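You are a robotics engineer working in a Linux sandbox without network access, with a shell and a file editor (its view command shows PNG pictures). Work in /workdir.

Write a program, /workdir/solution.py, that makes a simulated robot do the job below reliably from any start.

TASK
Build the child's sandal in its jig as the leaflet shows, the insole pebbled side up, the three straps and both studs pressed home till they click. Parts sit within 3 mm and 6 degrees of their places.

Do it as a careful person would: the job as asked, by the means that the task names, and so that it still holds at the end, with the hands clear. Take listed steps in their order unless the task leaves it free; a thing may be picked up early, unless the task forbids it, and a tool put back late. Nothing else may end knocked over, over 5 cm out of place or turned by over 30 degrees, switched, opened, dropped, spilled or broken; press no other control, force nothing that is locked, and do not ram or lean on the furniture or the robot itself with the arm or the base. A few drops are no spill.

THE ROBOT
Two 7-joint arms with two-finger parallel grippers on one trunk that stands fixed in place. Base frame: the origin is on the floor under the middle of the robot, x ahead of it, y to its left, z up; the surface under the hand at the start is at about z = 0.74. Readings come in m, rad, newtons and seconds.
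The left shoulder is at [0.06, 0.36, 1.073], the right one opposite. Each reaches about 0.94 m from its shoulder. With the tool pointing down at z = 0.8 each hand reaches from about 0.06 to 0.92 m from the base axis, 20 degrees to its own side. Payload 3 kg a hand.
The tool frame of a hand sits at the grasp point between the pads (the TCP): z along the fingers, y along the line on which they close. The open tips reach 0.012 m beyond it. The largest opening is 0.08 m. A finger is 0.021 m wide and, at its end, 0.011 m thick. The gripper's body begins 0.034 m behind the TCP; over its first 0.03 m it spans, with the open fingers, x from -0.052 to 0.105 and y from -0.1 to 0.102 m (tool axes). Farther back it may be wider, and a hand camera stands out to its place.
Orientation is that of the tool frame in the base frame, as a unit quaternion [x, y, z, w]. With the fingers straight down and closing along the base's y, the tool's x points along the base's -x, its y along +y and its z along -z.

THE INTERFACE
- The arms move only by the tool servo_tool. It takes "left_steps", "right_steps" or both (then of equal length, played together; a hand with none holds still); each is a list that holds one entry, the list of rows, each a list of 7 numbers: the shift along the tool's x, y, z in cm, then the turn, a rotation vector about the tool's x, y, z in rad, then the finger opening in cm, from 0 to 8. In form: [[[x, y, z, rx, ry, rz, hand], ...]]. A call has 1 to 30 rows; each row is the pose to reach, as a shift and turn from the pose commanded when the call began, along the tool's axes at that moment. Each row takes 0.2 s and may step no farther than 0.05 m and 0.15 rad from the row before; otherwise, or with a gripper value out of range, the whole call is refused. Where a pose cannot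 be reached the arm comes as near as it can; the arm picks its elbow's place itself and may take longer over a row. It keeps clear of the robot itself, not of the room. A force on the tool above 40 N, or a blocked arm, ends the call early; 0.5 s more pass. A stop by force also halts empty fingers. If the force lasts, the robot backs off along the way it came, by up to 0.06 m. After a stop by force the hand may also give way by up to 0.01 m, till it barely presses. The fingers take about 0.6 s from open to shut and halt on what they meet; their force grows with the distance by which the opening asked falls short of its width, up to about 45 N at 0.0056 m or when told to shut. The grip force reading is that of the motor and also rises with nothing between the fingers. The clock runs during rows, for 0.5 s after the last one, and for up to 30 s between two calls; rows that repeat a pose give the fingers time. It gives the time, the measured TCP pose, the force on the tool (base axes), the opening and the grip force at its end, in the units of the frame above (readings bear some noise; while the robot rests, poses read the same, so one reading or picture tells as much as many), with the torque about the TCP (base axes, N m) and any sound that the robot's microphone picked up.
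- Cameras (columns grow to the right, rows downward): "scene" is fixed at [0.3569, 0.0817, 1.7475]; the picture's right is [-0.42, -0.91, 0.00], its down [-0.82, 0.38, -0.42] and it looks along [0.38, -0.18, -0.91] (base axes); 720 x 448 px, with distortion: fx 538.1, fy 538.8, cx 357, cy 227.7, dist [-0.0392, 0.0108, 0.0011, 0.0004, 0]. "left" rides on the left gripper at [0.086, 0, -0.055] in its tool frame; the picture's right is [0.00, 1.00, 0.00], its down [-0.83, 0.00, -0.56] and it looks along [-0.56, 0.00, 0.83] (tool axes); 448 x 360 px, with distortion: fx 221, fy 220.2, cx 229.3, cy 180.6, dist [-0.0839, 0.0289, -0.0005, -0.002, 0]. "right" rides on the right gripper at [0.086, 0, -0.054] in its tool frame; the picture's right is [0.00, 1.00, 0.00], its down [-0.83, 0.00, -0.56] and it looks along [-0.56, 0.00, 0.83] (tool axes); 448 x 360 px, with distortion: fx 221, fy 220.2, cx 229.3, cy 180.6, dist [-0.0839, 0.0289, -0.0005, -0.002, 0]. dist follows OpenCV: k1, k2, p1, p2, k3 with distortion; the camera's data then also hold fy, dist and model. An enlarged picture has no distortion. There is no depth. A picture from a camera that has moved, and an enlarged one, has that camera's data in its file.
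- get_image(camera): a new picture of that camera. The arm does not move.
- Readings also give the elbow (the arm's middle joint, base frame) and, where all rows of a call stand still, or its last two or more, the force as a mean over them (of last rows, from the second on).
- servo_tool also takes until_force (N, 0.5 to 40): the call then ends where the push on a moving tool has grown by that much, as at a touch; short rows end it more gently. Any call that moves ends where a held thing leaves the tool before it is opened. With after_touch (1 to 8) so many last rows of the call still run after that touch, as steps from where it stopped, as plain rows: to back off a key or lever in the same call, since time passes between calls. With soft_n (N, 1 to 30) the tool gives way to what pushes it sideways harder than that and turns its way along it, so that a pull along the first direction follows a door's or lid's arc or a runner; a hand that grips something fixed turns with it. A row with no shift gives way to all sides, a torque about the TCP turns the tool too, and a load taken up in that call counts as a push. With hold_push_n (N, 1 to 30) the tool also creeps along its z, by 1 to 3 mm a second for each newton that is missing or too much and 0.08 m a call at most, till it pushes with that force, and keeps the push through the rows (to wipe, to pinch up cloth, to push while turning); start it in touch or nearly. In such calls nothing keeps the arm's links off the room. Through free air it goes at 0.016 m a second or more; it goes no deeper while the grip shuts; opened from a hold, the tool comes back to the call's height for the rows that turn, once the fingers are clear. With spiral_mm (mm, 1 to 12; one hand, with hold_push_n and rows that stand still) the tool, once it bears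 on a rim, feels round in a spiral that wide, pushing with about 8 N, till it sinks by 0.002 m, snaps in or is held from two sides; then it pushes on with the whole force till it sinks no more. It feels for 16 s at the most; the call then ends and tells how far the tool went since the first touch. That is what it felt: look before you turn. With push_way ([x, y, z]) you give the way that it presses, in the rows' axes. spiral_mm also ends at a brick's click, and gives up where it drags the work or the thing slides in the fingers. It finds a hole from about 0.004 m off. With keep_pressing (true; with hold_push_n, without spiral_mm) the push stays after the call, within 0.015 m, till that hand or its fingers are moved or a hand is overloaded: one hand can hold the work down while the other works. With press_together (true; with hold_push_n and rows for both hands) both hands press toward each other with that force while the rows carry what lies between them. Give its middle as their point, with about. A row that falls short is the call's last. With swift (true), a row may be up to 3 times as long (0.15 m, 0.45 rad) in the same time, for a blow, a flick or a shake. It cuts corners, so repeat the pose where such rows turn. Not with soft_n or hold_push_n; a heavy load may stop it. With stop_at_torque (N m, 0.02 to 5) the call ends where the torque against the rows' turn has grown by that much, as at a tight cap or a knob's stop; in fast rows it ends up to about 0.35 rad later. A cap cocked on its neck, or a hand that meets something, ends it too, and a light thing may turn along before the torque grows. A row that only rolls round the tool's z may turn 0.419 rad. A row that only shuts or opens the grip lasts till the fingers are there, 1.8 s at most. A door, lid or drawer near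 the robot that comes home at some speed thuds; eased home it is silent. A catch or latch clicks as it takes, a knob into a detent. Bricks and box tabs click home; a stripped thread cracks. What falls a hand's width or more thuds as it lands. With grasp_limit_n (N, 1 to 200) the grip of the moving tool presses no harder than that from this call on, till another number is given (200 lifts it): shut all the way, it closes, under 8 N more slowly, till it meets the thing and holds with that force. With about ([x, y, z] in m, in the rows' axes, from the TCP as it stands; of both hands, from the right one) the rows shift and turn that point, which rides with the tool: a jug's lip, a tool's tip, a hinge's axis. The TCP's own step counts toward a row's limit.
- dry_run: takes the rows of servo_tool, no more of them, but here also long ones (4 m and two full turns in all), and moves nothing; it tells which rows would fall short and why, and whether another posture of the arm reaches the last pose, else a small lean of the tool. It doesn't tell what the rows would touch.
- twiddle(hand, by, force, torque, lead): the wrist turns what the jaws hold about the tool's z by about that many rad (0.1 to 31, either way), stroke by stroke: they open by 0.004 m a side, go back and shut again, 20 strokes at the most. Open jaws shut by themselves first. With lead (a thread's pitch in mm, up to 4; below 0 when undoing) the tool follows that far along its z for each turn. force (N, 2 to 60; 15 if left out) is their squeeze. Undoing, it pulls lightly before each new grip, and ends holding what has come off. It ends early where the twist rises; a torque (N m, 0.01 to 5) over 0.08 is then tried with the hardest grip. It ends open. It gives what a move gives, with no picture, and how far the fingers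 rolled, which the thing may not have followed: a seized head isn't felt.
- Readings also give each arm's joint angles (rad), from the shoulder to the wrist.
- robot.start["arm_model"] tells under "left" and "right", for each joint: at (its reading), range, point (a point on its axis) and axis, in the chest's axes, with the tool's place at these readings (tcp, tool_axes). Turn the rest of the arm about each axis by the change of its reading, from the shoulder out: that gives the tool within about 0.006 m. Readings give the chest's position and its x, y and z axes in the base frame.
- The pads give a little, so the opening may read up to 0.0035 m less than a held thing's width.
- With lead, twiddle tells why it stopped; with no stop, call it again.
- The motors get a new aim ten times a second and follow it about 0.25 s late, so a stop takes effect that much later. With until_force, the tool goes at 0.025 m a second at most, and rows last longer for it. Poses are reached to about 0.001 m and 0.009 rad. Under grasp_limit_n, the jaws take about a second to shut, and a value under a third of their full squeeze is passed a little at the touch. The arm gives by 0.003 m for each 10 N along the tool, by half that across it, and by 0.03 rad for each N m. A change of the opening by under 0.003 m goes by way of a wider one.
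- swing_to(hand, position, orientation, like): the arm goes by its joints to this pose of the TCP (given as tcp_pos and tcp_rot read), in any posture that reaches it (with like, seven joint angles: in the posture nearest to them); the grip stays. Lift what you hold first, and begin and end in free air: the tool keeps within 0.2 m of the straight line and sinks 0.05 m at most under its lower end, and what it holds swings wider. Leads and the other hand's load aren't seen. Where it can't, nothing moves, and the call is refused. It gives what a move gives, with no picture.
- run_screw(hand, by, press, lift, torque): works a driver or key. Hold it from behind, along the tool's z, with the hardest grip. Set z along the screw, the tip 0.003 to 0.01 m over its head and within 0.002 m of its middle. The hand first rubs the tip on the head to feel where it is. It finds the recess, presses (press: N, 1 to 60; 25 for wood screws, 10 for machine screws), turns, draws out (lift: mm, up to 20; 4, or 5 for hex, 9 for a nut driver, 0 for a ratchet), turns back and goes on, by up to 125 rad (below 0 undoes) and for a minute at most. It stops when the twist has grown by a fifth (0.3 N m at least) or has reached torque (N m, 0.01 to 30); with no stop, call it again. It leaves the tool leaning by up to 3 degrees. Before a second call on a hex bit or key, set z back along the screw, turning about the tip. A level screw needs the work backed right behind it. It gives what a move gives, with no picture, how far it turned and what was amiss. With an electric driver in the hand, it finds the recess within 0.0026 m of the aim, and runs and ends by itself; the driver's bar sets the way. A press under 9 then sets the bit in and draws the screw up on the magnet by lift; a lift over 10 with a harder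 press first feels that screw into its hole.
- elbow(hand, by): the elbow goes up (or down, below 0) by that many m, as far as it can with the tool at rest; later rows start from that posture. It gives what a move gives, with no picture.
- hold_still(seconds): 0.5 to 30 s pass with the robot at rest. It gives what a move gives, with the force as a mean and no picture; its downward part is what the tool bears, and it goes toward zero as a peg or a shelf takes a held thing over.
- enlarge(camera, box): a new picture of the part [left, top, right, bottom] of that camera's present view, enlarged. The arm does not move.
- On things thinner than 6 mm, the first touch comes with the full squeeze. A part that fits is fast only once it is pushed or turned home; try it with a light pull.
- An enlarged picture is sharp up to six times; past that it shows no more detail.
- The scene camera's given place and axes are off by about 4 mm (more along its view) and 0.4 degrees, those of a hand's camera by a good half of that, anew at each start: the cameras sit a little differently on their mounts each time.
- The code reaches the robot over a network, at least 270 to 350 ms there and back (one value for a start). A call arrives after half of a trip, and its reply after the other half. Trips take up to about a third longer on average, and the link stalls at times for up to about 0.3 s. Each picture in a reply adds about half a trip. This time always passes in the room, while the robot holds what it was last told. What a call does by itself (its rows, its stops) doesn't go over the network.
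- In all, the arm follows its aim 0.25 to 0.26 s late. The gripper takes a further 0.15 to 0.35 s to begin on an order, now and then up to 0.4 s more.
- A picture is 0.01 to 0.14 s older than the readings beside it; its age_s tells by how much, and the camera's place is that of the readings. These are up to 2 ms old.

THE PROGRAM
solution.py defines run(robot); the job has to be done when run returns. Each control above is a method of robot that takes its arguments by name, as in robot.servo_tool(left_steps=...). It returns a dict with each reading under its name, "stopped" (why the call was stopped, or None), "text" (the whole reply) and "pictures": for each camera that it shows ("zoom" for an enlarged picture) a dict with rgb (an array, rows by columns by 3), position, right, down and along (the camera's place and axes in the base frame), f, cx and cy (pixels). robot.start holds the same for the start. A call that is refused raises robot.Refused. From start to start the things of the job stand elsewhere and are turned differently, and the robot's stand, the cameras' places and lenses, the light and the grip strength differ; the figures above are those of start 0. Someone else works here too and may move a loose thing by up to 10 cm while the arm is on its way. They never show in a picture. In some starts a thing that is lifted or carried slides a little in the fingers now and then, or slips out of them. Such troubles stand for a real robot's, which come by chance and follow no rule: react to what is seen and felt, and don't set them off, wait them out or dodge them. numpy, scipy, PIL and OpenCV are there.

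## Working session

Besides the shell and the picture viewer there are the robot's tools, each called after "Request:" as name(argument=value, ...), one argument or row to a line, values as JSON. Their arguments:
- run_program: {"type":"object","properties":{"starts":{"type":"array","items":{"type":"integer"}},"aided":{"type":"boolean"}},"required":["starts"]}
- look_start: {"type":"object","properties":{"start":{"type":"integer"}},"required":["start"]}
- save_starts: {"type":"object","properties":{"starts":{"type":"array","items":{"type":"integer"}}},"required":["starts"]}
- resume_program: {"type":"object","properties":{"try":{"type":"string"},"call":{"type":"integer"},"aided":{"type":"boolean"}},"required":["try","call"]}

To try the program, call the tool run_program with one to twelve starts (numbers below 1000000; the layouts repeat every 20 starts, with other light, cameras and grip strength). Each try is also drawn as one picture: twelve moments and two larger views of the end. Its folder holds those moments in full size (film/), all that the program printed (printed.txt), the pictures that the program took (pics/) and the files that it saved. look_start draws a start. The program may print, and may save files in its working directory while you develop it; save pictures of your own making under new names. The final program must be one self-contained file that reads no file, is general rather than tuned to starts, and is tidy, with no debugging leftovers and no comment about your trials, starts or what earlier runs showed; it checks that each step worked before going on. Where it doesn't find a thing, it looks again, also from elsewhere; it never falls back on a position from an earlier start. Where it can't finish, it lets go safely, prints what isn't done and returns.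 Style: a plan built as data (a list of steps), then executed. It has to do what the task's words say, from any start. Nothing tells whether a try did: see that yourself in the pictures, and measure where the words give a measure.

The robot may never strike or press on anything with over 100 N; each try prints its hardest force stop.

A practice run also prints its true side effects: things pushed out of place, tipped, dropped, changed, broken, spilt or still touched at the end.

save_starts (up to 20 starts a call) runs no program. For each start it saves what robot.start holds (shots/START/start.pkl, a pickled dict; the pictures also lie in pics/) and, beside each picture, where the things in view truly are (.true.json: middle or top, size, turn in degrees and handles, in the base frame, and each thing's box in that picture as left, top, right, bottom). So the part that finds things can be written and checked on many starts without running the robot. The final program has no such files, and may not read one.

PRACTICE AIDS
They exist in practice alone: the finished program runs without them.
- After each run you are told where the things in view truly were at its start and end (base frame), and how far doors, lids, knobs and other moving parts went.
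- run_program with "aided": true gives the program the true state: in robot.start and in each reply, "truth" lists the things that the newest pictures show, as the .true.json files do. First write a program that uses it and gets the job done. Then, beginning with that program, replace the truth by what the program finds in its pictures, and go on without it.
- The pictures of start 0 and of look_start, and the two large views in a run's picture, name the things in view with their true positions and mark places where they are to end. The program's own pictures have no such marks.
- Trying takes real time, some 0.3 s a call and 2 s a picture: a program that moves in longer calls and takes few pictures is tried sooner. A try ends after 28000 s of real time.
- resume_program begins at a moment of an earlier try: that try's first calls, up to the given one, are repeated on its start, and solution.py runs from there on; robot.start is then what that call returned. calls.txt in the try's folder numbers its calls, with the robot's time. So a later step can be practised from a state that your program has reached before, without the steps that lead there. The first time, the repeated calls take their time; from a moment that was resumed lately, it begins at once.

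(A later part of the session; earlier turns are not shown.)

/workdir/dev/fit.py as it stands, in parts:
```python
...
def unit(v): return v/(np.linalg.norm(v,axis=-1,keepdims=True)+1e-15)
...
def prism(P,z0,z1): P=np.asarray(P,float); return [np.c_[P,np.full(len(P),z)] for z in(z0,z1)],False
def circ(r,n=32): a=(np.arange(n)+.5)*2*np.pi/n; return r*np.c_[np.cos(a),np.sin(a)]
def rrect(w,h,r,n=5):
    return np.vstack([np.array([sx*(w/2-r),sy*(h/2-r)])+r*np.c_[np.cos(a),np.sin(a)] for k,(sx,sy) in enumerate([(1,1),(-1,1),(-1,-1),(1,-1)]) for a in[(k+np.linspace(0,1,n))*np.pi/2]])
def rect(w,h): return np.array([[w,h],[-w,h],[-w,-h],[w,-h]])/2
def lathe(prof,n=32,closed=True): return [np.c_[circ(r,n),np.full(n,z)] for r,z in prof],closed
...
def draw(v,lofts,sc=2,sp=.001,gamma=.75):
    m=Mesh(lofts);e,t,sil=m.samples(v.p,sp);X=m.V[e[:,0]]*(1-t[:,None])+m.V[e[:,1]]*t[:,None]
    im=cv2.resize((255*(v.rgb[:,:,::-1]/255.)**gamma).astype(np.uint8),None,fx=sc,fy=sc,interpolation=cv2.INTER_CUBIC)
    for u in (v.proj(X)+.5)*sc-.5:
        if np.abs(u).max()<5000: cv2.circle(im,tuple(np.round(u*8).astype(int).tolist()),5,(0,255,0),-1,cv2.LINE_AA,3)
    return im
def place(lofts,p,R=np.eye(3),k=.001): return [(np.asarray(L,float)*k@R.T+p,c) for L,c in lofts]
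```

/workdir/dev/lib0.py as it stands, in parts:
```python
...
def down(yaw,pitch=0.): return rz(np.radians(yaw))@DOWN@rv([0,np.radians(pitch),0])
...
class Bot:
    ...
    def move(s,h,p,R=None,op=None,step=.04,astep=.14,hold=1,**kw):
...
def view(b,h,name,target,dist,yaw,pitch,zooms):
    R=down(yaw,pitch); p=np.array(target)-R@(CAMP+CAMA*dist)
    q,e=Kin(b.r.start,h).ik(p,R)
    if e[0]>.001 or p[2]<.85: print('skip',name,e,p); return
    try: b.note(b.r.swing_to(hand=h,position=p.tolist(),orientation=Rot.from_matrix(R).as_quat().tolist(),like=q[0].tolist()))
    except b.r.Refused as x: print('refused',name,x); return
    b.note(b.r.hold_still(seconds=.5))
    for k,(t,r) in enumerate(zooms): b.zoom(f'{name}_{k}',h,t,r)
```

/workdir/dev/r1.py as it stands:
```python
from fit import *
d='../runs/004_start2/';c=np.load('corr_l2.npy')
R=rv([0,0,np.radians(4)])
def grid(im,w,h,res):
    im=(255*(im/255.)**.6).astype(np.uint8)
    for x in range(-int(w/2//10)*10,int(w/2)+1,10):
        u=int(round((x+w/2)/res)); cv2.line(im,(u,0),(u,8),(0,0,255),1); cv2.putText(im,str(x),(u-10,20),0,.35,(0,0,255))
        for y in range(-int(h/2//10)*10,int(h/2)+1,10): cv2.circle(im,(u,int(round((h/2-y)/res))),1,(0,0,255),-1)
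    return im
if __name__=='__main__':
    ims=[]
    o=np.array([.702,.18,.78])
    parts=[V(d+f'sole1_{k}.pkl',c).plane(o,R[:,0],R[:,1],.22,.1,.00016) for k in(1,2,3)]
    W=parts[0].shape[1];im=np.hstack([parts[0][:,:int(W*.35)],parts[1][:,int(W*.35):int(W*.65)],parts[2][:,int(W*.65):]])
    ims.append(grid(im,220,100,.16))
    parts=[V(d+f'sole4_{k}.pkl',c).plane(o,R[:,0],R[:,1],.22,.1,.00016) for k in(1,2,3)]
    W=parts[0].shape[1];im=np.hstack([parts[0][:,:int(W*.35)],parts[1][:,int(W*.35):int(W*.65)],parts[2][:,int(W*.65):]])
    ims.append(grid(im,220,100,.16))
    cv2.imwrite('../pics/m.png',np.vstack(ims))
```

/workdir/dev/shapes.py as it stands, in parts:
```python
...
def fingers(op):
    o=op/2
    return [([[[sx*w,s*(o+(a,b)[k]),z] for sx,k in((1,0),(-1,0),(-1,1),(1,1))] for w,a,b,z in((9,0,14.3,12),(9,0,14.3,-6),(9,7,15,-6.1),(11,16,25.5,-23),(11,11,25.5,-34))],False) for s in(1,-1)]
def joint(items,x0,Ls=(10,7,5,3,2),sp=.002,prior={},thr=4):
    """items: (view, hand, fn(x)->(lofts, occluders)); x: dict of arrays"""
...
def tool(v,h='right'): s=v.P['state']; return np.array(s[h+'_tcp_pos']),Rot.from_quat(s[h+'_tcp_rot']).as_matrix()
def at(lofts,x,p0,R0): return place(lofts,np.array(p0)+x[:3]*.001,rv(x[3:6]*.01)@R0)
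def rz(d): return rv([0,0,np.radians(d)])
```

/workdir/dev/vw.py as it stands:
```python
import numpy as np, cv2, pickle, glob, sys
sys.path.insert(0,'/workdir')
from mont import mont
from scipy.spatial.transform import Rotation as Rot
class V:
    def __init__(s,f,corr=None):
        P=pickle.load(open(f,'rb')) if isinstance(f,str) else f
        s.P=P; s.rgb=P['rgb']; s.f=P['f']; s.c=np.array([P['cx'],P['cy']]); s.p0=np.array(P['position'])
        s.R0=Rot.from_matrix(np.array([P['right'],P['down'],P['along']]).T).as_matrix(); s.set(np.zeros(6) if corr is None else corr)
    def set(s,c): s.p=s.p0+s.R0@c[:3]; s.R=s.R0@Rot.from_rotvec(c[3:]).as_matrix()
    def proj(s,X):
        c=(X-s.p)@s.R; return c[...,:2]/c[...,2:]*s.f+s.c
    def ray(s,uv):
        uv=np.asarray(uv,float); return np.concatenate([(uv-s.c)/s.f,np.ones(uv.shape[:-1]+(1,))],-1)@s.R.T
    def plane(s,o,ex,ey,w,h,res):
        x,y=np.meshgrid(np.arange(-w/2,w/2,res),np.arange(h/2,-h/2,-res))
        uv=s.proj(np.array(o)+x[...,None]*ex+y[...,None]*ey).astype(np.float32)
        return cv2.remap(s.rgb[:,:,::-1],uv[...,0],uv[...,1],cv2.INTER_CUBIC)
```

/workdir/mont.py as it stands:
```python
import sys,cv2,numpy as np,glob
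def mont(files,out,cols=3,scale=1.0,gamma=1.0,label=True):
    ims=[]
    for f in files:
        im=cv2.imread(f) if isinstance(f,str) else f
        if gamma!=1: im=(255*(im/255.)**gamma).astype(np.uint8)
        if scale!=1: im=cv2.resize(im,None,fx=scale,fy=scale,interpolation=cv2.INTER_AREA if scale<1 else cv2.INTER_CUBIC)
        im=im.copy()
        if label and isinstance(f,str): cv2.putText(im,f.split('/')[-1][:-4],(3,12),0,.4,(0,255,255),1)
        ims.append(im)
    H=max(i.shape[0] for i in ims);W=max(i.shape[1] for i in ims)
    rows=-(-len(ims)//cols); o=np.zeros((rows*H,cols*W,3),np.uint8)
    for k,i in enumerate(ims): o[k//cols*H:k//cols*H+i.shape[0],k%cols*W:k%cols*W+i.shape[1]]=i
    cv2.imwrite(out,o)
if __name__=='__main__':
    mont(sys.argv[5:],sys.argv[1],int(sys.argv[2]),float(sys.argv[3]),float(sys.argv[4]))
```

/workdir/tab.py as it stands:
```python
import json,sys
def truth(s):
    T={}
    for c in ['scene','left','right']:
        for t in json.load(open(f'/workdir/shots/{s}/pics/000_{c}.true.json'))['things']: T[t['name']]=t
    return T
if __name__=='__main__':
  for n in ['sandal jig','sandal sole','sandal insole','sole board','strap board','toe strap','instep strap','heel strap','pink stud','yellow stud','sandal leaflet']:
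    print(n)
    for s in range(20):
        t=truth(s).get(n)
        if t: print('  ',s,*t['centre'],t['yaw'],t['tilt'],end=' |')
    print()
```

View /workdir/pics/m2.png

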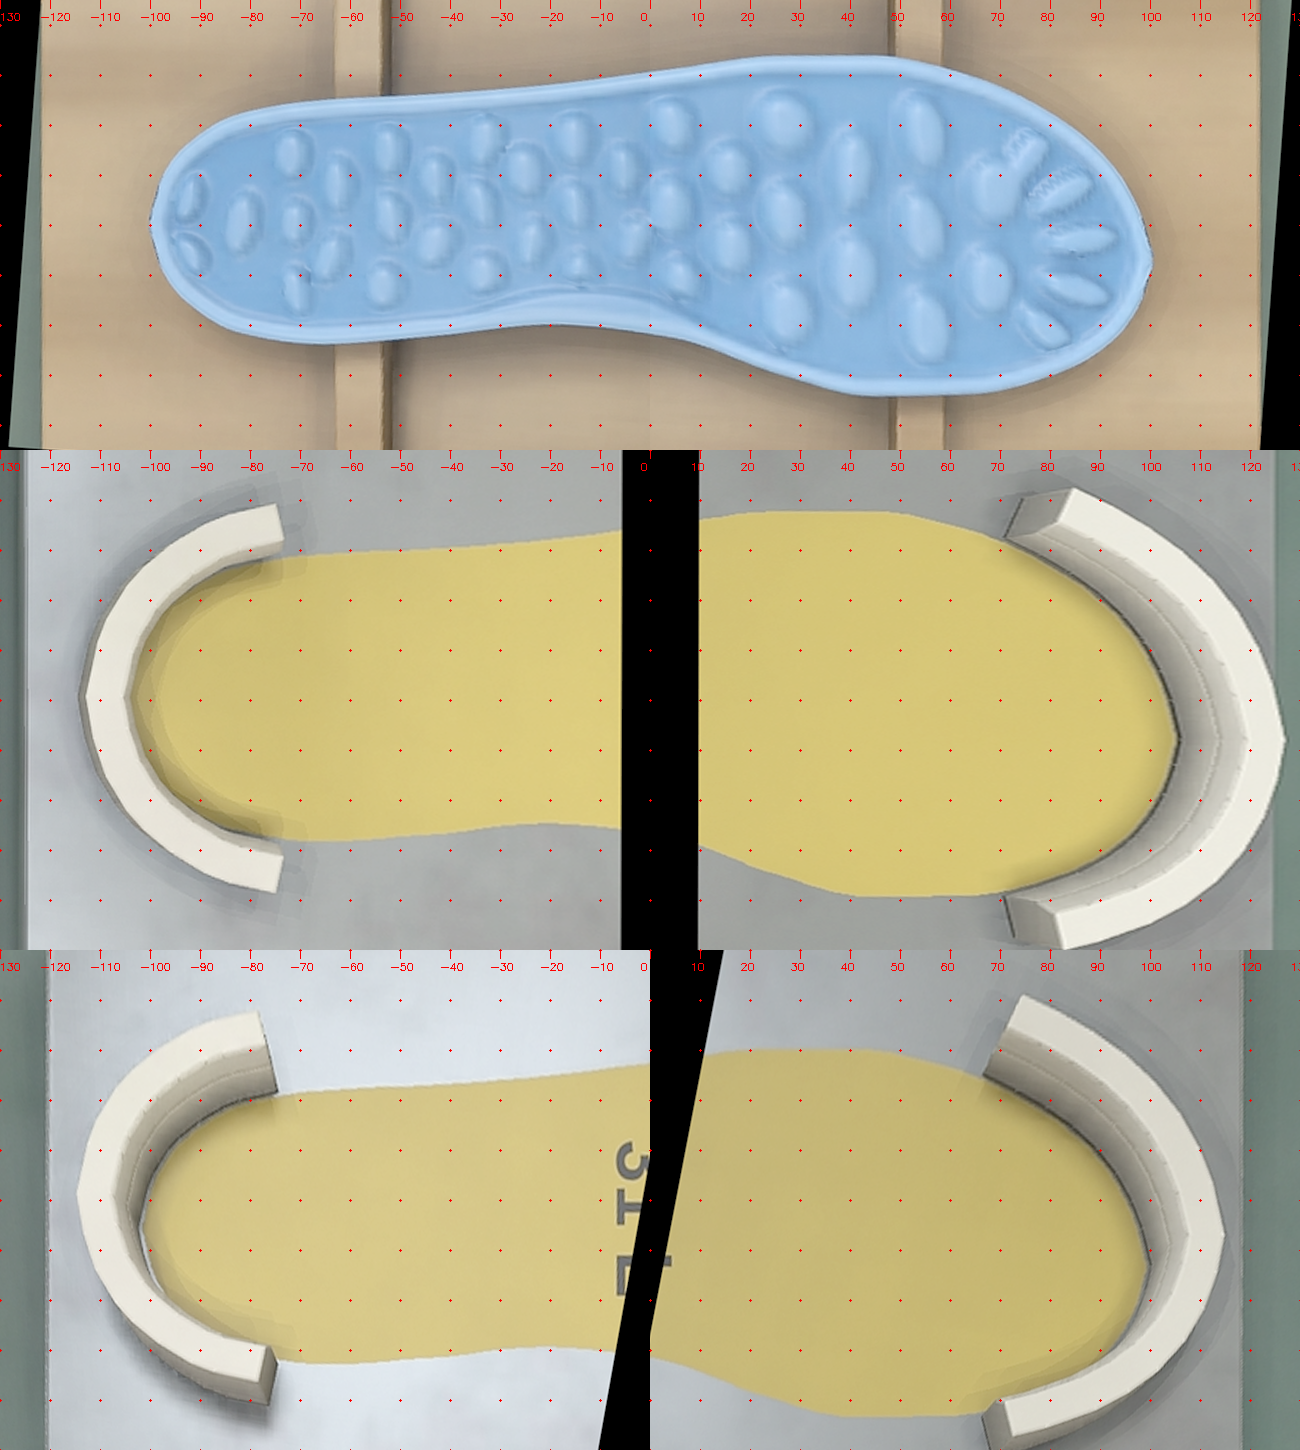

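```bash
cd /workdir/dev; cat >> shapes.py <<'E'
def offset(P,d):
    e=unit(np.roll(P,-1,0)-P);n=np.c_[e[:,1],-e[:,0]];m=n+np.roll(n,1,0);return P+d*m/(m*n).sum(1)[:,None]
XS=np.array([-102,-98,-91,-82,-72,-60,-46,-34,-22,-10,2,14,26,38,50,61,72,82,90,96,101.])
def outline(L,Rr,t): return np.vstack([[-104+t[0],t[1]],np.c_[XS,Rr],[104+t[2],t[3]],np.c_[XS,L][::-1]])
def wall(P,idx,prof): return [[[*offset(P,d)[i],z] for d,z in prof] for i in idx],False
def solem(P,s):
    zb,zt,ri,rc,sl,sw,ol,ow=s[:8];n=len(P);k=s[8:]
    heel=list(range(n-7,n))+list(range(8));toe=list(range(11,n-10))
    O={d:offset(P,d) for d in(0,-ri,-rc)}
    rim=lambda idx:([[[*O[d][i],z] for d,z in((0,zb),(0,zt),(-rc,zt),(-ri,zb))] for i in idx],False)
    out=[prism(P,0,zb),rim(heel),rim(toe)]
    for x,y,a in k[:9].reshape(3,3):
        for sg in(1,-1): out.append(([np.c_[rect(l,w)+[x,y+sg*a],np.full(4,z)] for l,w,z in((sl,sw,0),(sl,sw,zt),(ol,ow,zt),(ol-3,ow-3,zt-2.5),(ol-3,ow-3,0))],True))
    k=k[9:]
    out+=[prism(circ(k[6])+k[0:2],zb-1,zb+.01),prism(rrect(k[7],k[8],4.5)+k[2:4],zb-1,zb+.01),prism(rrect(k[9],k[10],9.5)+k[4:6],zb-1,zb+.01)]
    return out
def jigm(P,j):
    fo,gi,gc,go,gh,ph=j;n=len(P);O={d:offset(P,d) for d in(gi,gc,go)}
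    g=lambda idx:([[[*O[d][i],z] for d,z in((go,0),(go,gh),(gc,gh),(gi,gh*.6),(gi,0))] for i in idx],False)
    return [prism(rect(250,140),-ph,0),prism(offset(P,fo),-1,.01),g(list(range(n-5,n))+list(range(6))),g(list(range(17,n-16)))]
E
cat > f4.py <<'E'
from shapes import *
d4='../runs/004_start2/';x3=pickle.load(open('x3.pkl','rb'))
I=np.array([[-100,.5,.5],[-98,9,-8],[-94,15,-14],[-88,20,-19],[-80,23,-22],[-70,25,-23.5],[-58,25.5,-23.5],[-40,26.5,-22],[-22,28,-19.7],[-8,30,-20.5],[6,31.5,-23],[22,33.7,-28.5],[38,34,-33.3],[50,33.7,-34],[64,30,-33.8],[76,25,-31.5],[86,18,-27],[93,10,-21],[98,1,-13],[100,-7,-7]])
P=offset(np.vstack([I[:,[0,2]],I[-2:0:-1,[0,1]]]),4)
L=np.interp(XS,P[19:,0][::-1],P[19:,1][::-1]);Rr=np.interp(XS,P[:20,0],P[:20,1])
x0={'right':x3['right'],'left':x3['left'],'L':L,'R':Rr,'t':[0,.5,0,-7],'s':[16,22,3.3,1.8,21.5,10.3,18.5,7.3,-60,.8,31,14,2.3,37.5,54,0,40,-68,.5,-16,4.3,46,0,16.3,57.4,17.4,31.4,47.4],'j':[0,.6,2.5,9.5,12,10],'i':[-4,6.5],'sole':np.zeros(6),'ins':np.zeros(6),'jig':np.zeros(6)}
O=lambda d:outline(d['L'],d['R'],d['t'])
fs=lambda d:at(solem(O(d),d['s']),d['sole'],[.702,.18,.758],rz(4))
fi=lambda d:at([prism(offset(O(d),d['i'][0]),0,d['i'][1])],d['ins'],[.693,.304,.758],rz(4))
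fj=lambda d:at(jigm(O(d),d['j']),d['jig'],[.665,.015,.750],np.eye(3))
items=[]
for pat,fn in(('sole*_[123]',fs),('ins*_[12]',fi),('jig*_[012]',fj)):
    for f in sorted(glob.glob(d4+pat+'.pkl')): v=V(f);h='right' if 'jigR' in f else 'left';items.append((v,h,fn,place(fingers(80),*tool(v,h))))
prior={'right':[.2,.2,.2,.3,.3,.3],'left':[1,1,1,1,1,1],'L':.5,'R':.5,'t':.5,'s':.5,'jig':[.1,.1,1,.01,.01,.01],'sole':[2,2,.05,.02,.02,1],'ins':[2,2,.05,.02,.02,1]}
x=joint(items,x0,prior=prior,Ls=(8,6,5,4,3,2,2),sp=.003)
for k in x: print(k,np.round(x[k],2).tolist())
pickle.dump(x,open('x4.pkl','wb'))
mont([draw(items[i][0],items[i][2](x),1,.0012) for i in(0,2,6,8,9,14,20,23,25,29,30,35)],'../pics/m.png',4,.8)
E
time python3 f4.py
```

```text
med [0.31, 0.3, 0.3, 0.44, 0.34, 0.33, 0.45, 0.41, 0.36, 0.32, 0.31, 0.41, 0.38, 0.33, 0.41, 0.4, 0.37, 0.38, 0.32, 0.25, 0.36, 0.31, 0.36, 0.26, 0.52, 0.43, 0.55, 0.36, 0.68, 0.4, 0.21, 0.53, 0.62, 0.33, 0.44, 0.36] n 13557
right [0.54, 2.07, 3.33, -2.01, -3.59, -1.82]
left [0.59, -1.93, 0.06, -0.77, 0.44, 0.79]
L [11.11, 17.1, 22.78, 26.61, 28.17, 29.2, 29.85, 30.85, 31.79, 33.21, 34.68, 36.42, 37.53, 37.57, 37.19, 34.37, 30.67, 25.29, 19.46, 13.01, 4.34]
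R [-10.33, -16.58, -22.29, -26.04, -27.65, -27.85, -26.57, -25.54, -24.18, -24.97, -26.4, -30.35, -34.78, -38.31, -38.74, -38.57, -37.38, -34.2, -30.43, -25.6, -18.5]
t [-0.91, 0.27, 0.45, -7.44]
s [15.91, 22.06, 2.95, 1.62, 21.71, 10.42, 18.48, 7.33, -60.48, 0.83, 31.09, 13.97, 1.97, 37.79, 54.19, -0.68, 40.42, -69.49, 0.21, -16.23, 4.17, 46.09, -0.87, 16.5, 57.89, 17.79, 31.91, 47.93]
j [0.48, 0.82, 2.99, 10.16, 10.27, 0.44]
i [-4.0, 7.1]
sole [0.13, 0.43, -0.13, -0.02, -0.0, 0.35]
ins [-0.06, 1.05, -0.02, 0.0, -0.0, 0.37]
jig [-0.06, 0.13, 1.31, 0.0, 0.0, -0.01]
real	0m48.126s
user	1m4.209s
sys	0m5.621s
```

View /workdir/pics/m.png

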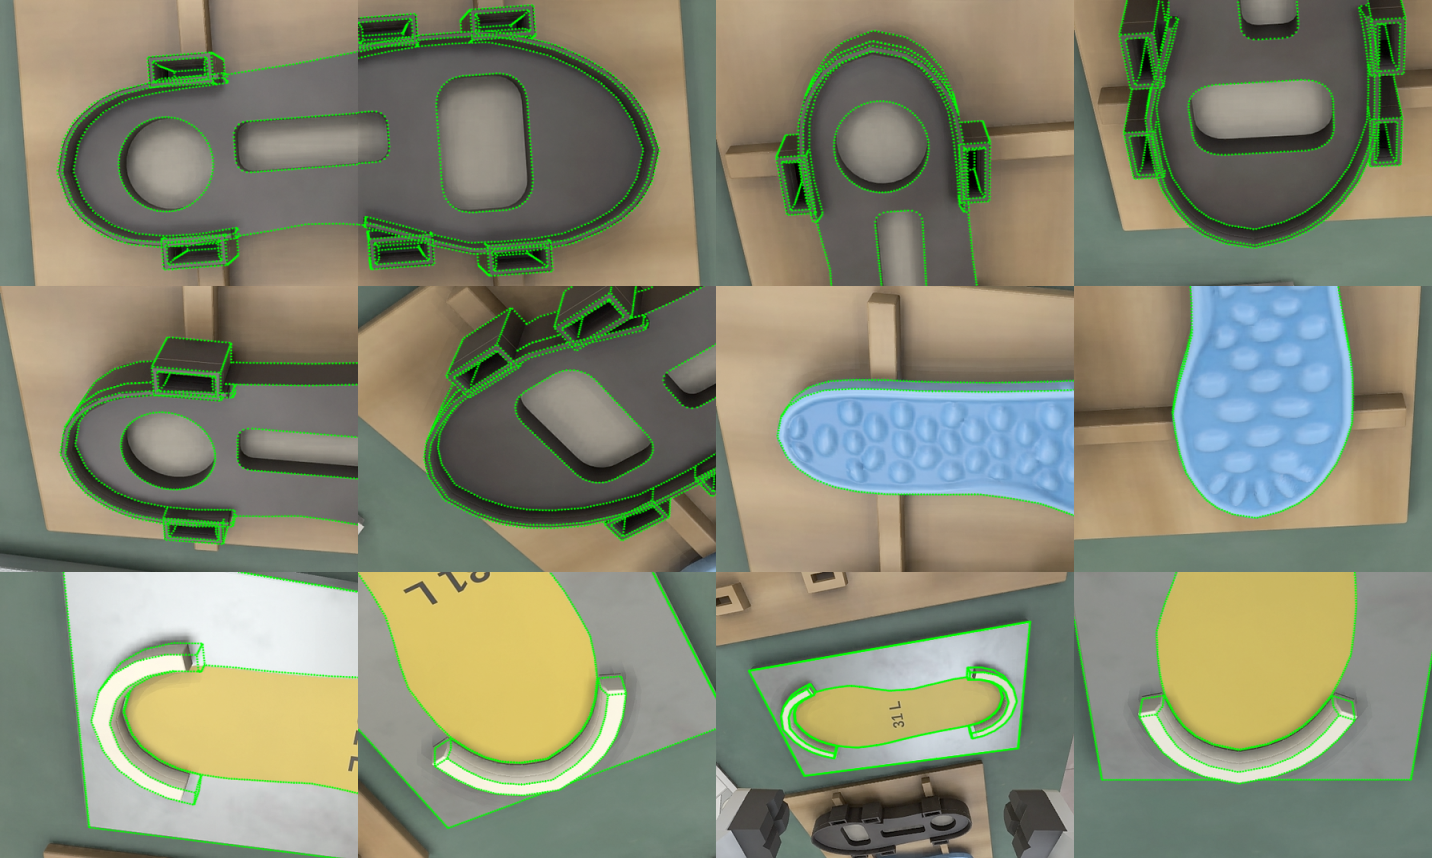

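```bash
cd /workdir; cat > dev/e4.py <<'E'
def run(robot):
    b=Bot(robot); T=dict(b.truth)
    C=lambda n:np.array(T[n]['centre'])
    b.move('left',[.45,.35,1.05],down(0))
    c=np.array([.68,-.29,.764])
    for i,(yaw,pitch,dist) in enumerate([(0,0,.19),(0,0,.38),(90,0,.19),(90,0,.36),(-90,0,.19),(-90,0,.36),(0,30,.19),(0,-20,.24),(150,0,.19),(150,0,.3),(90,34,.19)]):
        view(b,'right',f'c{i}',c,dist,yaw,pitch,[(C(n),.034) for n in('shank','ball cushion','heel ring')])
    b.move('right',[.45,-.35,1.05],down(0))
    c=C('sandal sole')+[-.02,0,0]
    for i,(yaw,pitch,dist) in enumerate([(0,0,.19),(0,0,.38),(90,0,.19),(90,0,.36),(-90,0,.19),(-90,0,.36),(0,30,.19),(0,-20,.24),(-150,0,.19),(-150,0,.3),(-90,34,.19)]):
        view(b,'left',f's{i}',c,dist,yaw,pitch,[(C('sandal sole')+[dx,0,0],.05) for dx in(-.055,.045)])
E
sed -i 's/or p\[2\]<.85/or p[2]<.83/' dev/lib0.py; cat dev/lib0.py dev/e4.py > solution.py
```

```text
(no output)
```

Request:
run_program(
  starts=[2],
  aided=true,
)

```text
start 2: the program ran to its end; ended at 131 s after 97 calls; force stops 0; side effects: none; picture: runs/006_start2/film.png
truly, at the start (base frame, m): sandal jig middle [0.665, 0.015, 0.751], turned -90.0 degrees; sandal sole middle [0.702, 0.18, 0.769], turned -86.0 degrees; heel ring middle [0.56, -0.295, 0.76], turned -90.0 degrees; heel core middle [0.55, -0.235, 0.76], turned -90.0 degrees; shank middle [0.64, -0.295, 0.76], turned -90.0 degrees; ball cushion middle [0.717, -0.29, 0.76], turned -90.0 degrees; sandal insole middle [0.693, 0.304, 0.762], turned -86.0 degrees; toe strap middle [0.492, -0.248, 0.766], turned -93.0 degrees; instep strap middle [0.629, -0.388, 0.774], turned -15.0 degrees; heel strap middle [0.586, -0.155, 0.779], turned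 -90.0 degrees; pink stud middle [0.707, -0.228, 0.754], turned -151.0 degrees; yellow stud middle [0.788, -0.362, 0.746], turned 105.0 degrees; strap board middle [0.665, -0.205, 0.766], turned -90.0 degrees; sole board middle [0.698, 0.24, 0.749], turned -86.0 degrees; yellow duster middle [0.651, -0.574, 0.754]
truly, at the end (base frame, m): sandal jig middle [0.665, 0.015, 0.751], turned -90.0 degrees; sandal sole middle [0.702, 0.18, 0.769], turned -86.0 degrees; heel ring middle [0.56, -0.295, 0.76], turned -90.0 degrees; heel core middle [0.55, -0.235, 0.76], turned -90.0 degrees; shank middle [0.64, -0.295, 0.76], turned -90.0 degrees; ball cushion middle [0.717, -0.29, 0.76], turned -90.0 degrees; sandal insole middle [0.693, 0.304, 0.762], turned -86.0 degrees; toe strap middle [0.492, -0.248, 0.766], turned -93.0 degrees; instep strap middle [0.629, -0.388, 0.774], turned -15.0 degrees; heel strap middle [0.586, -0.155, 0.779], turned -90.0 degrees; pink stud middle [0.707, -0.228, 0.754], turned -151.0 degrees; yellow stud middle [0.788, -0.362, 0.746], turned 105.0 degrees; sole board middle [0.698, 0.24, 0.749], turned -86.0 degrees; sandal leaflet middle [0.993, -0.002, 0.873], turned -85.0 degrees; strap board middle [0.665, -0.205, 0.766], turned -90.0 degrees; yellow duster middle [0.651, -0.574, 0.754]
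skip s3 [0.00130203] [0.682    0.063968 1.011972]
```

```bash
cd /workdir/dev; cat > f5.py <<'E'
from shapes import *
d4='../runs/004_start2/';d6='../runs/006_start2/'
import shapes
def mk(v):
    f0,c0=v.f,v.c.copy(); s0=v.set
    def st(c): s0(c[:6]); v.f=f0*(1+c[6]); v.c=c0+c[7:9]*1000
    v.set=st; return v
def ins(d,k):
    s=d['s']
    L=[[lathe([(s[0],-.01),(s[0],0)],32,False)],[prism(rrect(s[1],s[2],s[3]),-.01,0)],[prism(rrect(s[4],s[5],s[6]),-.01,0)]][k]
    return at(L,d[f'p{k}'],[[.56,-.295,.764],[.64,-.295,.764],[.717,-.29,.764]][k],np.eye(3))
F=[lambda d,k=k:ins(d,k) for k in range(3)]
items=[]
for k,(a,b) in enumerate([(2,5),(0,7),(1,8)]):
    for f in sorted(glob.glob(d6+f'c*_{a}.pkl'))+sorted(glob.glob(d4+f'board*_{b}.pkl')):
        v=mk(V(f));items.append((v,'right',F[k],place(fingers(80),*tool(v))))
for pr in([1e-3]*3,[1e-3,1,1],[10,1,1]):
    x0={'right':[.4,2.6,3.5,-2,-3.8,-1.6,0,0,0],'s':[15.5,56,16,4,30,46,9],'p0':np.zeros(6),'p1':np.zeros(6),'p2':np.zeros(6)}
    x=joint(items,x0,prior={'right':[5]*6+pr,**{f'p{k}':[5,5,5,.001,.001,.001] for k in range(3)}},Ls=(8,6,4,3,2))
    for k in x: print(k,np.round(x[k],2).tolist())
E
python3 f5.py
```

```text
med [1.3, 0.26, 0.94, 0.2, 0.18, 0.22, 0.31, 0.52, 0.1, 1.34, 0.13, 0.45, 0.61, 1.11, 0.16, 0.19, 0.52, 0.53, 0.47, 0.22, 0.94, 0.16, 0.08, 0.22, 0.39, 0.45, 0.41, 0.12, 0.15, 0.33, 0.67, 0.51, 0.27, 0.11, 0.27, 0.11, 1.12, 0.19, 0.6, 0.53, 0.12, 0.16, 0.63, 1.08, 0.1, 0.32, 0.27, 0.21, 0.39, 0.59, 0.12, 0.5, 0.54, 0.14] n 7515
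right [-0.18, 2.15, 4.26, -2.89, -2.22, -3.16, -0.0, -0.0, 0.0]
s [15.54, 55.95, 15.93, 3.94, 29.93, 45.98, 8.75]
p0 [-0.33, 0.09, 0.0, -0.0, 0.0, 0.0]
p1 [-0.24, 0.12, -0.17, -0.0, 0.0, 0.0]
p2 [-0.11, 0.17, -0.27, 0.0, -0.0, -0.0]
med [1.11, 0.17, 0.91, 0.23, 0.17, 0.31, 0.24, 0.51, 0.17, 1.41, 0.09, 0.44, 0.59, 0.97, 0.08, 0.37, 0.43, 0.56, 0.61, 0.22, 0.79, 0.16, 0.08, 0.29, 0.31, 0.4, 0.43, 0.12, 0.11, 0.32, 0.63, 0.43, 0.2, 0.11, 0.25, 0.14, 1.09, 0.14, 0.65, 0.54, 0.18, 0.18, 0.53, 1.11, 0.13, 0.27, 0.32, 0.19, 0.38, 0.58, 0.1, 0.57, 0.57, 0.18] n 7507
right [-0.38, 2.25, 4.25, -3.35, -2.99, -2.74, -0.0, -1.89, 1.02]
s [15.54, 55.94, 15.92, 3.94, 29.94, 45.97, 8.76]
p0 [-0.34, 0.15, -0.01, -0.0, 0.0, 0.0]
p1 [-0.25, 0.13, -0.17, -0.0, 0.0, 0.0]
p2 [-0.12, 0.15, -0.27, 0.0, -0.0, -0.0]
med [1.26, 0.17, 0.91, 0.24, 0.17, 0.32, 0.26, 0.51, 0.18, 1.41, 0.1, 0.45, 0.6, 0.96, 0.08, 0.35, 0.43, 0.55, 0.61, 0.22, 0.78, 0.16, 0.08, 0.31, 0.31, 0.4, 0.41, 0.12, 0.12, 0.32, 0.63, 0.43, 0.2, 0.11, 0.26, 0.13, 1.09, 0.14, 0.65, 0.53, 0.18, 0.17, 0.53, 1.1, 0.14, 0.26, 0.31, 0.19, 0.38, 0.59, 0.1, 0.56, 0.58, 0.16] n 7509
right [-0.38, 2.25, 4.27, -3.36, -2.98, -2.76, -0.12, -1.86, 1.04]
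s [15.54, 55.95, 15.92, 3.94, 29.94, 45.97, 8.76]
p0 [-0.34, 0.14, -0.0, -0.0, 0.0, 0.0]
p1 [-0.25, 0.13, -0.17, -0.0, 0.0, 0.0]
p2 [-0.11, 0.15, -0.27, 0.0, -0.0, -0.0]
```

```bash
cd /workdir/dev; sed -e "s/^items=\[\]/items=[];x0.update({k:v for k,v in pickle.load(open('x4.pkl','rb')).items() if k in 'L R t s i j'.split()});x0['right']=[-.1,2.2,4.2,-2.8,-2.5,-2.8];x0['j'][5]=12;x0['jig'][2]=2\nfor f in sorted(glob.glob('..\/runs\/006_start2\/s*_?.pkl')): v=V(f);items.append((v,'left',fs,place(fingers(80),*tool(v,'left'))))/" -e "s/pickle.dump(x,open('x4.pkl'/pickle.dump(x,open('x4b.pkl'/" -e "s/'right':\[.2,.2,.2,.3,.3,.3\],'left':\[1,1,1,1,1,1\]/'right':.01,'left':3/" -e "s/'sole':\[2,2,.05,/'sole':[2,2,.5,/" -e "s/'ins':\[2,2,.05/'ins':[2,2,.5/" f4.py > f4b.py; python3 f4b.py
cat > r4.py <<'E'
from shapes import *
from r1 import grid
d='../runs/004_start2/';c=np.array([-.1,2.2,4.2,-2.8,-2.5,-2.8])*.001
def g(n,z): return grid(V(d+n+'.pkl',c).plane(np.array([.665,-.205,z]),np.eye(3)[0],np.eye(3)[1],.31,.26,.00044),310,260,.44)
mont([g('board0_0',.762),g('board3_0',.762)],'../pics/m2.png',2)
E
python3 r4.py
```

```text
med [0.53, 0.45, 0.36, 0.42, 0.43, 0.48, 0.35, 0.51, 0.28, 0.48, 0.36, 0.52, 0.48, 0.47, 0.7, 0.75, 0.45, 0.59, 0.34, 0.5, 0.47, 0.37, 0.29, 0.5, 0.46, 0.52, 0.45, 0.4, 0.39, 0.24, 0.31, 0.42, 0.36, 0.38, 0.52, 0.45, 0.42, 0.39, 0.32, 0.26, 0.27, 0.24, 0.3, 0.23, 0.46, 0.82, 0.41, 0.4, 0.68, 0.36, 0.41, 0.67, 0.85, 0.41, 0.28, 0.42] n 24177
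right [-0.07, 2.18, 4.2, -2.79, -2.49, -2.8]
left [0.31, -2.14, 0.7, -1.71, 1.74, 0.42]
L [10.03, 16.5, 22.39, 26.34, 27.96, 28.98, 29.63, 30.57, 31.55, 32.97, 34.47, 36.22, 37.35, 37.34, 37.02, 34.19, 30.52, 25.16, 19.36, 13.0, 4.31]
R [-9.83, -16.26, -22.17, -26.14, -27.72, -27.99, -26.72, -25.7, -24.29, -25.09, -26.45, -30.39, -34.8, -38.35, -38.8, -38.63, -37.43, -34.2, -30.51, -25.61, -18.83]
t [-0.47, 0.08, 0.42, -7.52]
s [16.12, 22.23, 2.97, 1.63, 21.62, 10.36, 18.47, 7.32, -60.2, 0.64, 31.01, 14.1, 1.8, 37.71, 54.26, -0.8, 40.35, -69.21, 0.05, -16.04, 4.04, 46.17, -1.0, 16.47, 57.79, 17.71, 31.86, 47.83]
j [0.48, 0.9, 2.92, 10.09, 10.42, 0.22]
i [-4.03, 7.25]
sole [-0.01, 0.59, -0.28, -0.01, -0.01, 0.39]
ins [-0.19, 1.18, -0.14, 0.0, -0.0, 0.39]
jig [-0.02, 0.14, 1.22, 0.0, -0.01, -0.0]
```

View /workdir/pics/m2.png

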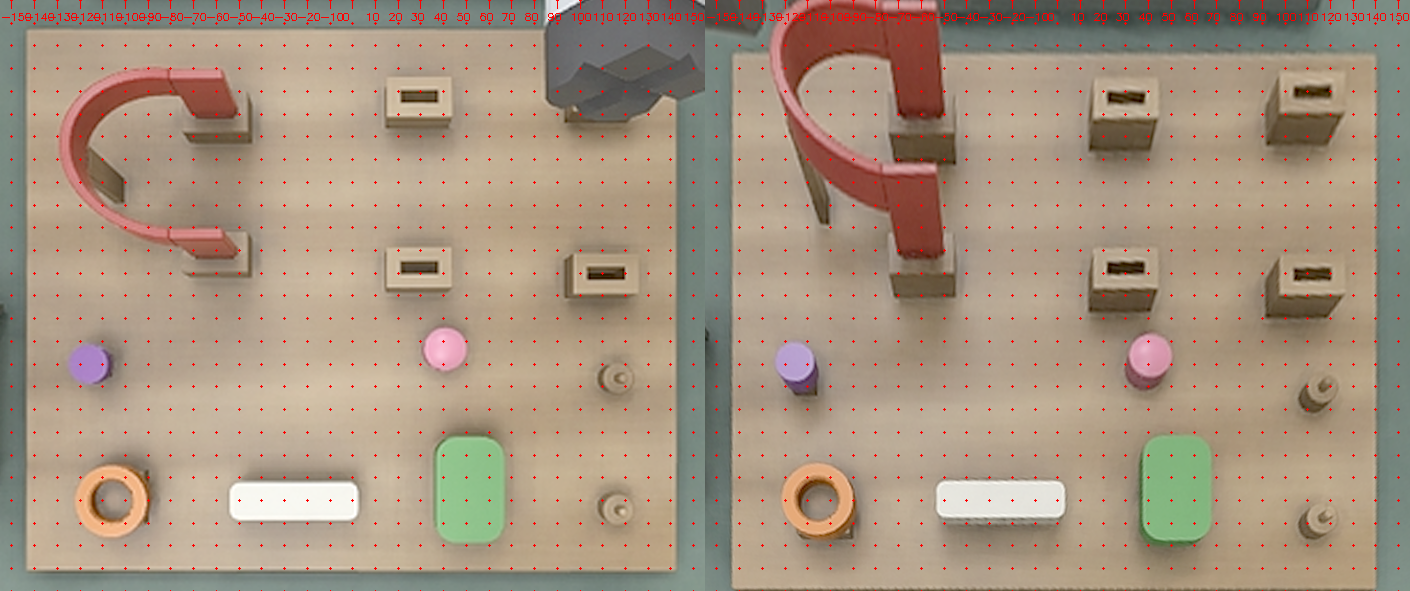

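```bash
cd /workdir/dev; cat > col.py <<'E'
from vw import *
from tab import truth
import matplotlib
E
python3 col.py 2>&1 | tail -1
cat > col.py <<'E'
from vw import *
from tab import truth
ims=[];S={}
for s in range(20):
    d=pickle.load(open(f'../shots/{s}/start.pkl','rb'));T=truth(s)
    for h in('left','right'):
        P=d['pictures'][h];v=V(P);im=P['rgb']
        if s%2==0 and h=='right' : ims.append(im[:,:,::-1])
        if s in(5,11) and h=='left': ims.append(im[:,:,::-1])
        K=np.array([[P['f'],0,P['cx']],[0,P['fy'],P['cy']],[0,0,1]])
        def col(X):
            c=(np.array(X)-v.p)@v.R;u=cv2.projectPoints(c[None],np.zeros(3),np.zeros(3),K,P['dist'])[0].ravel()
            if not(3<u[0]<444 and 3<u[1]<250): return None
            return np.median(im[int(u[1]):int(u[1])+2,int(u[0]):int(u[0])+2].reshape(-1,3),0)
        p=np.array(d[h+'_tcp_pos']);R=Rot.from_quat(d[h+'_tcp_rot']).as_matrix()
        def top(n,off=(0,0,0),dz=0):
            if n not in T or T[n]['tilt']>3: return [9,9,9]
            t=T[n];return np.r_[t['centre'][:2],t['foot_top_z'][1]+dz]+Rot.from_euler('z',t['yaw']+90,degrees=True).apply(off)
        pts={'mat':top('sandal jig',(-.14,0,0),-.022),'wood':top('strap board',(-.02,-.03,0),-.044),'wood2':top('sole board',(-.115,0,0),-.01),'plate':top('sandal jig',(-.03,.05,0),-.01),'foot':top('sandal jig',(-.05,0,0),-.01),'sole':top('sandal sole',(.08,-.003,0),-.006),'insole':top('sandal insole'),'ring':top('heel ring',(.012,0,0)),'core':top('heel core'),'shank':top('shank'),'cushion':top('ball cushion'),'toe':top('toe strap',(0,.02,0),-.011),'instep':top('instep strap',(0,.02,0),-.013),'heel':top('heel strap',(-.028,0,0),-.008),'pink':top('pink stud',dz=-.003),'yellow':top('yellow stud',dz=-.003)}
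        for k,X in pts.items():
            c=col(X)
            if c is not None: S.setdefault(k,{})[s,h]=c
        c=(p+R@[.009,.058,-.015]-v.p)@v.R;u=cv2.projectPoints(c[None],np.zeros(3),np.zeros(3),K,P['dist'])[0].ravel().astype(int)
        S.setdefault('finger',{})[s,h]=np.median(im[u[1]-2:u[1]+3,u[0]-2:u[0]+3].reshape(-1,3),0)
f=lambda c:np.stack([np.log((c[...,0]+8)/(c[...,1]+8)),np.log((c[...,2]+8)/(c[...,1]+8)),np.log(c.mean(-1)+8)],-1)
for k,v in S.items():
    a=f(np.array(list(v.values())));b=np.array([f(c)-f(S['finger'][i]) for i,c in v.items()])
    q=lambda a:(np.percentile(a,90,0)-np.percentile(a,10,0))/2
    print(f'{k:8}',len(a),np.median(list(v.values()),0),np.round(np.median(a,0),2),np.round(q(a),2),'| wb',np.round(np.median(b,0),2),np.round(q(b),2))
mont(ims,'../pics/m.png',4,.8)
E
python3 col.py
```

```text
ModuleNotFoundError: No module named 'matplotlib'
mat      32 [78.   89.5  74.75] [-0.12 -0.18  4.49] [0.04 0.06 0.21] | wb [-0.16 -0.11 -0.39] [0.02 0.05 0.18]
wood     30 [153.5  120.25  80.25] [ 0.24 -0.39  4.83] [0.07 0.08 0.27] | wb [ 0.2  -0.29  0.03] [0.05 0.06 0.2 ]
wood2    19 [169.5 141.   95.5] [ 0.21 -0.34  4.99] [0.03 0.06 0.18] | wb [ 0.16 -0.26 -0.01] [0.02 0.03 0.08]
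plate    36 [146.75 144.75 130.  ] [ 0.03 -0.1   5.  ] [0.04 0.06 0.22] | wb [-0.01 -0.03  0.11] [0.02 0.05 0.16]
foot     38 [198.75 165.25  67.75] [ 0.18 -0.82  5.02] [0.04 0.08 0.18] | wb [ 0.14 -0.76  0.18] [0.02 0.06 0.12]
sole     22 [70.75 62.5  53.75] [ 0.11 -0.13  4.26] [0.04 0.06 0.19] | wb [ 0.07 -0.05 -0.62] [0.03 0.03 0.14]
insole   20 [121.   170.   211.25] [-0.29  0.19  5.18] [0.05 0.05 0.19] | wb [-0.34  0.28  0.25] [0.03 0.05 0.11]
core     20 [143.75  89.5  149.  ] [0.43 0.48 4.91] [0.07 0.07 0.2 ] | wb [0.38 0.58 0.14] [0.05 0.06 0.1 ]
shank    21 [234.  223.  196.5] [ 0.03 -0.13  5.42] [0.05 0.07 0.14] | wb [ 0.01 -0.05  0.63] [0.04 0.04 0.11]
cushion  25 [ 93.5 154.   77.5] [-0.46 -0.7   4.74] [0.04 0.07 0.15] | wb [-0.51 -0.6  -0.02] [0.02 0.04 0.13]
toe      19 [146.5 145.  127. ] [ 0.04 -0.13  4.99] [0.03 0.05 0.23] | wb [-0.02 -0.03  0.27] [0.02 0.03 0.1 ]
yellow   22 [235.25 193.25  52.5 ] [ 0.17 -1.19  5.13] [0.08 0.27 0.2 ] | wb [ 0.14 -1.09  0.28] [0.07 0.29 0.17]
finger   40 [131. 128. 120.] [ 0.04 -0.08  4.9 ] [0.04 0.05 0.23] | wb [0. 0. 0.] [0. 0. 0.]
ring     19 [209.5 127.5  68. ] [ 0.47 -0.62  4.97] [0.1  0.12 0.17] | wb [ 0.43 -0.52  0.19] [0.08 0.11 0.14]
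instep   22 [ 85.5  124.5  116.75] [-0.41 -0.05  4.76] [0.25 0.1  0.23] | wb [-0.45  0.05 -0.03] [0.23 0.06 0.24]
pink     25 [226.5 131.5 147. ] [0.49 0.1  5.16] [0.11 0.07 0.19] | wb [0.48 0.17 0.37] [0.11 0.04 0.17]
heel     5 [97.  38.5 29. ] [ 0.98 -0.27  4.14] [0.08 0.11 0.18] | wb [ 0.91 -0.2  -0.72] [0.08 0.07 0.19]
```

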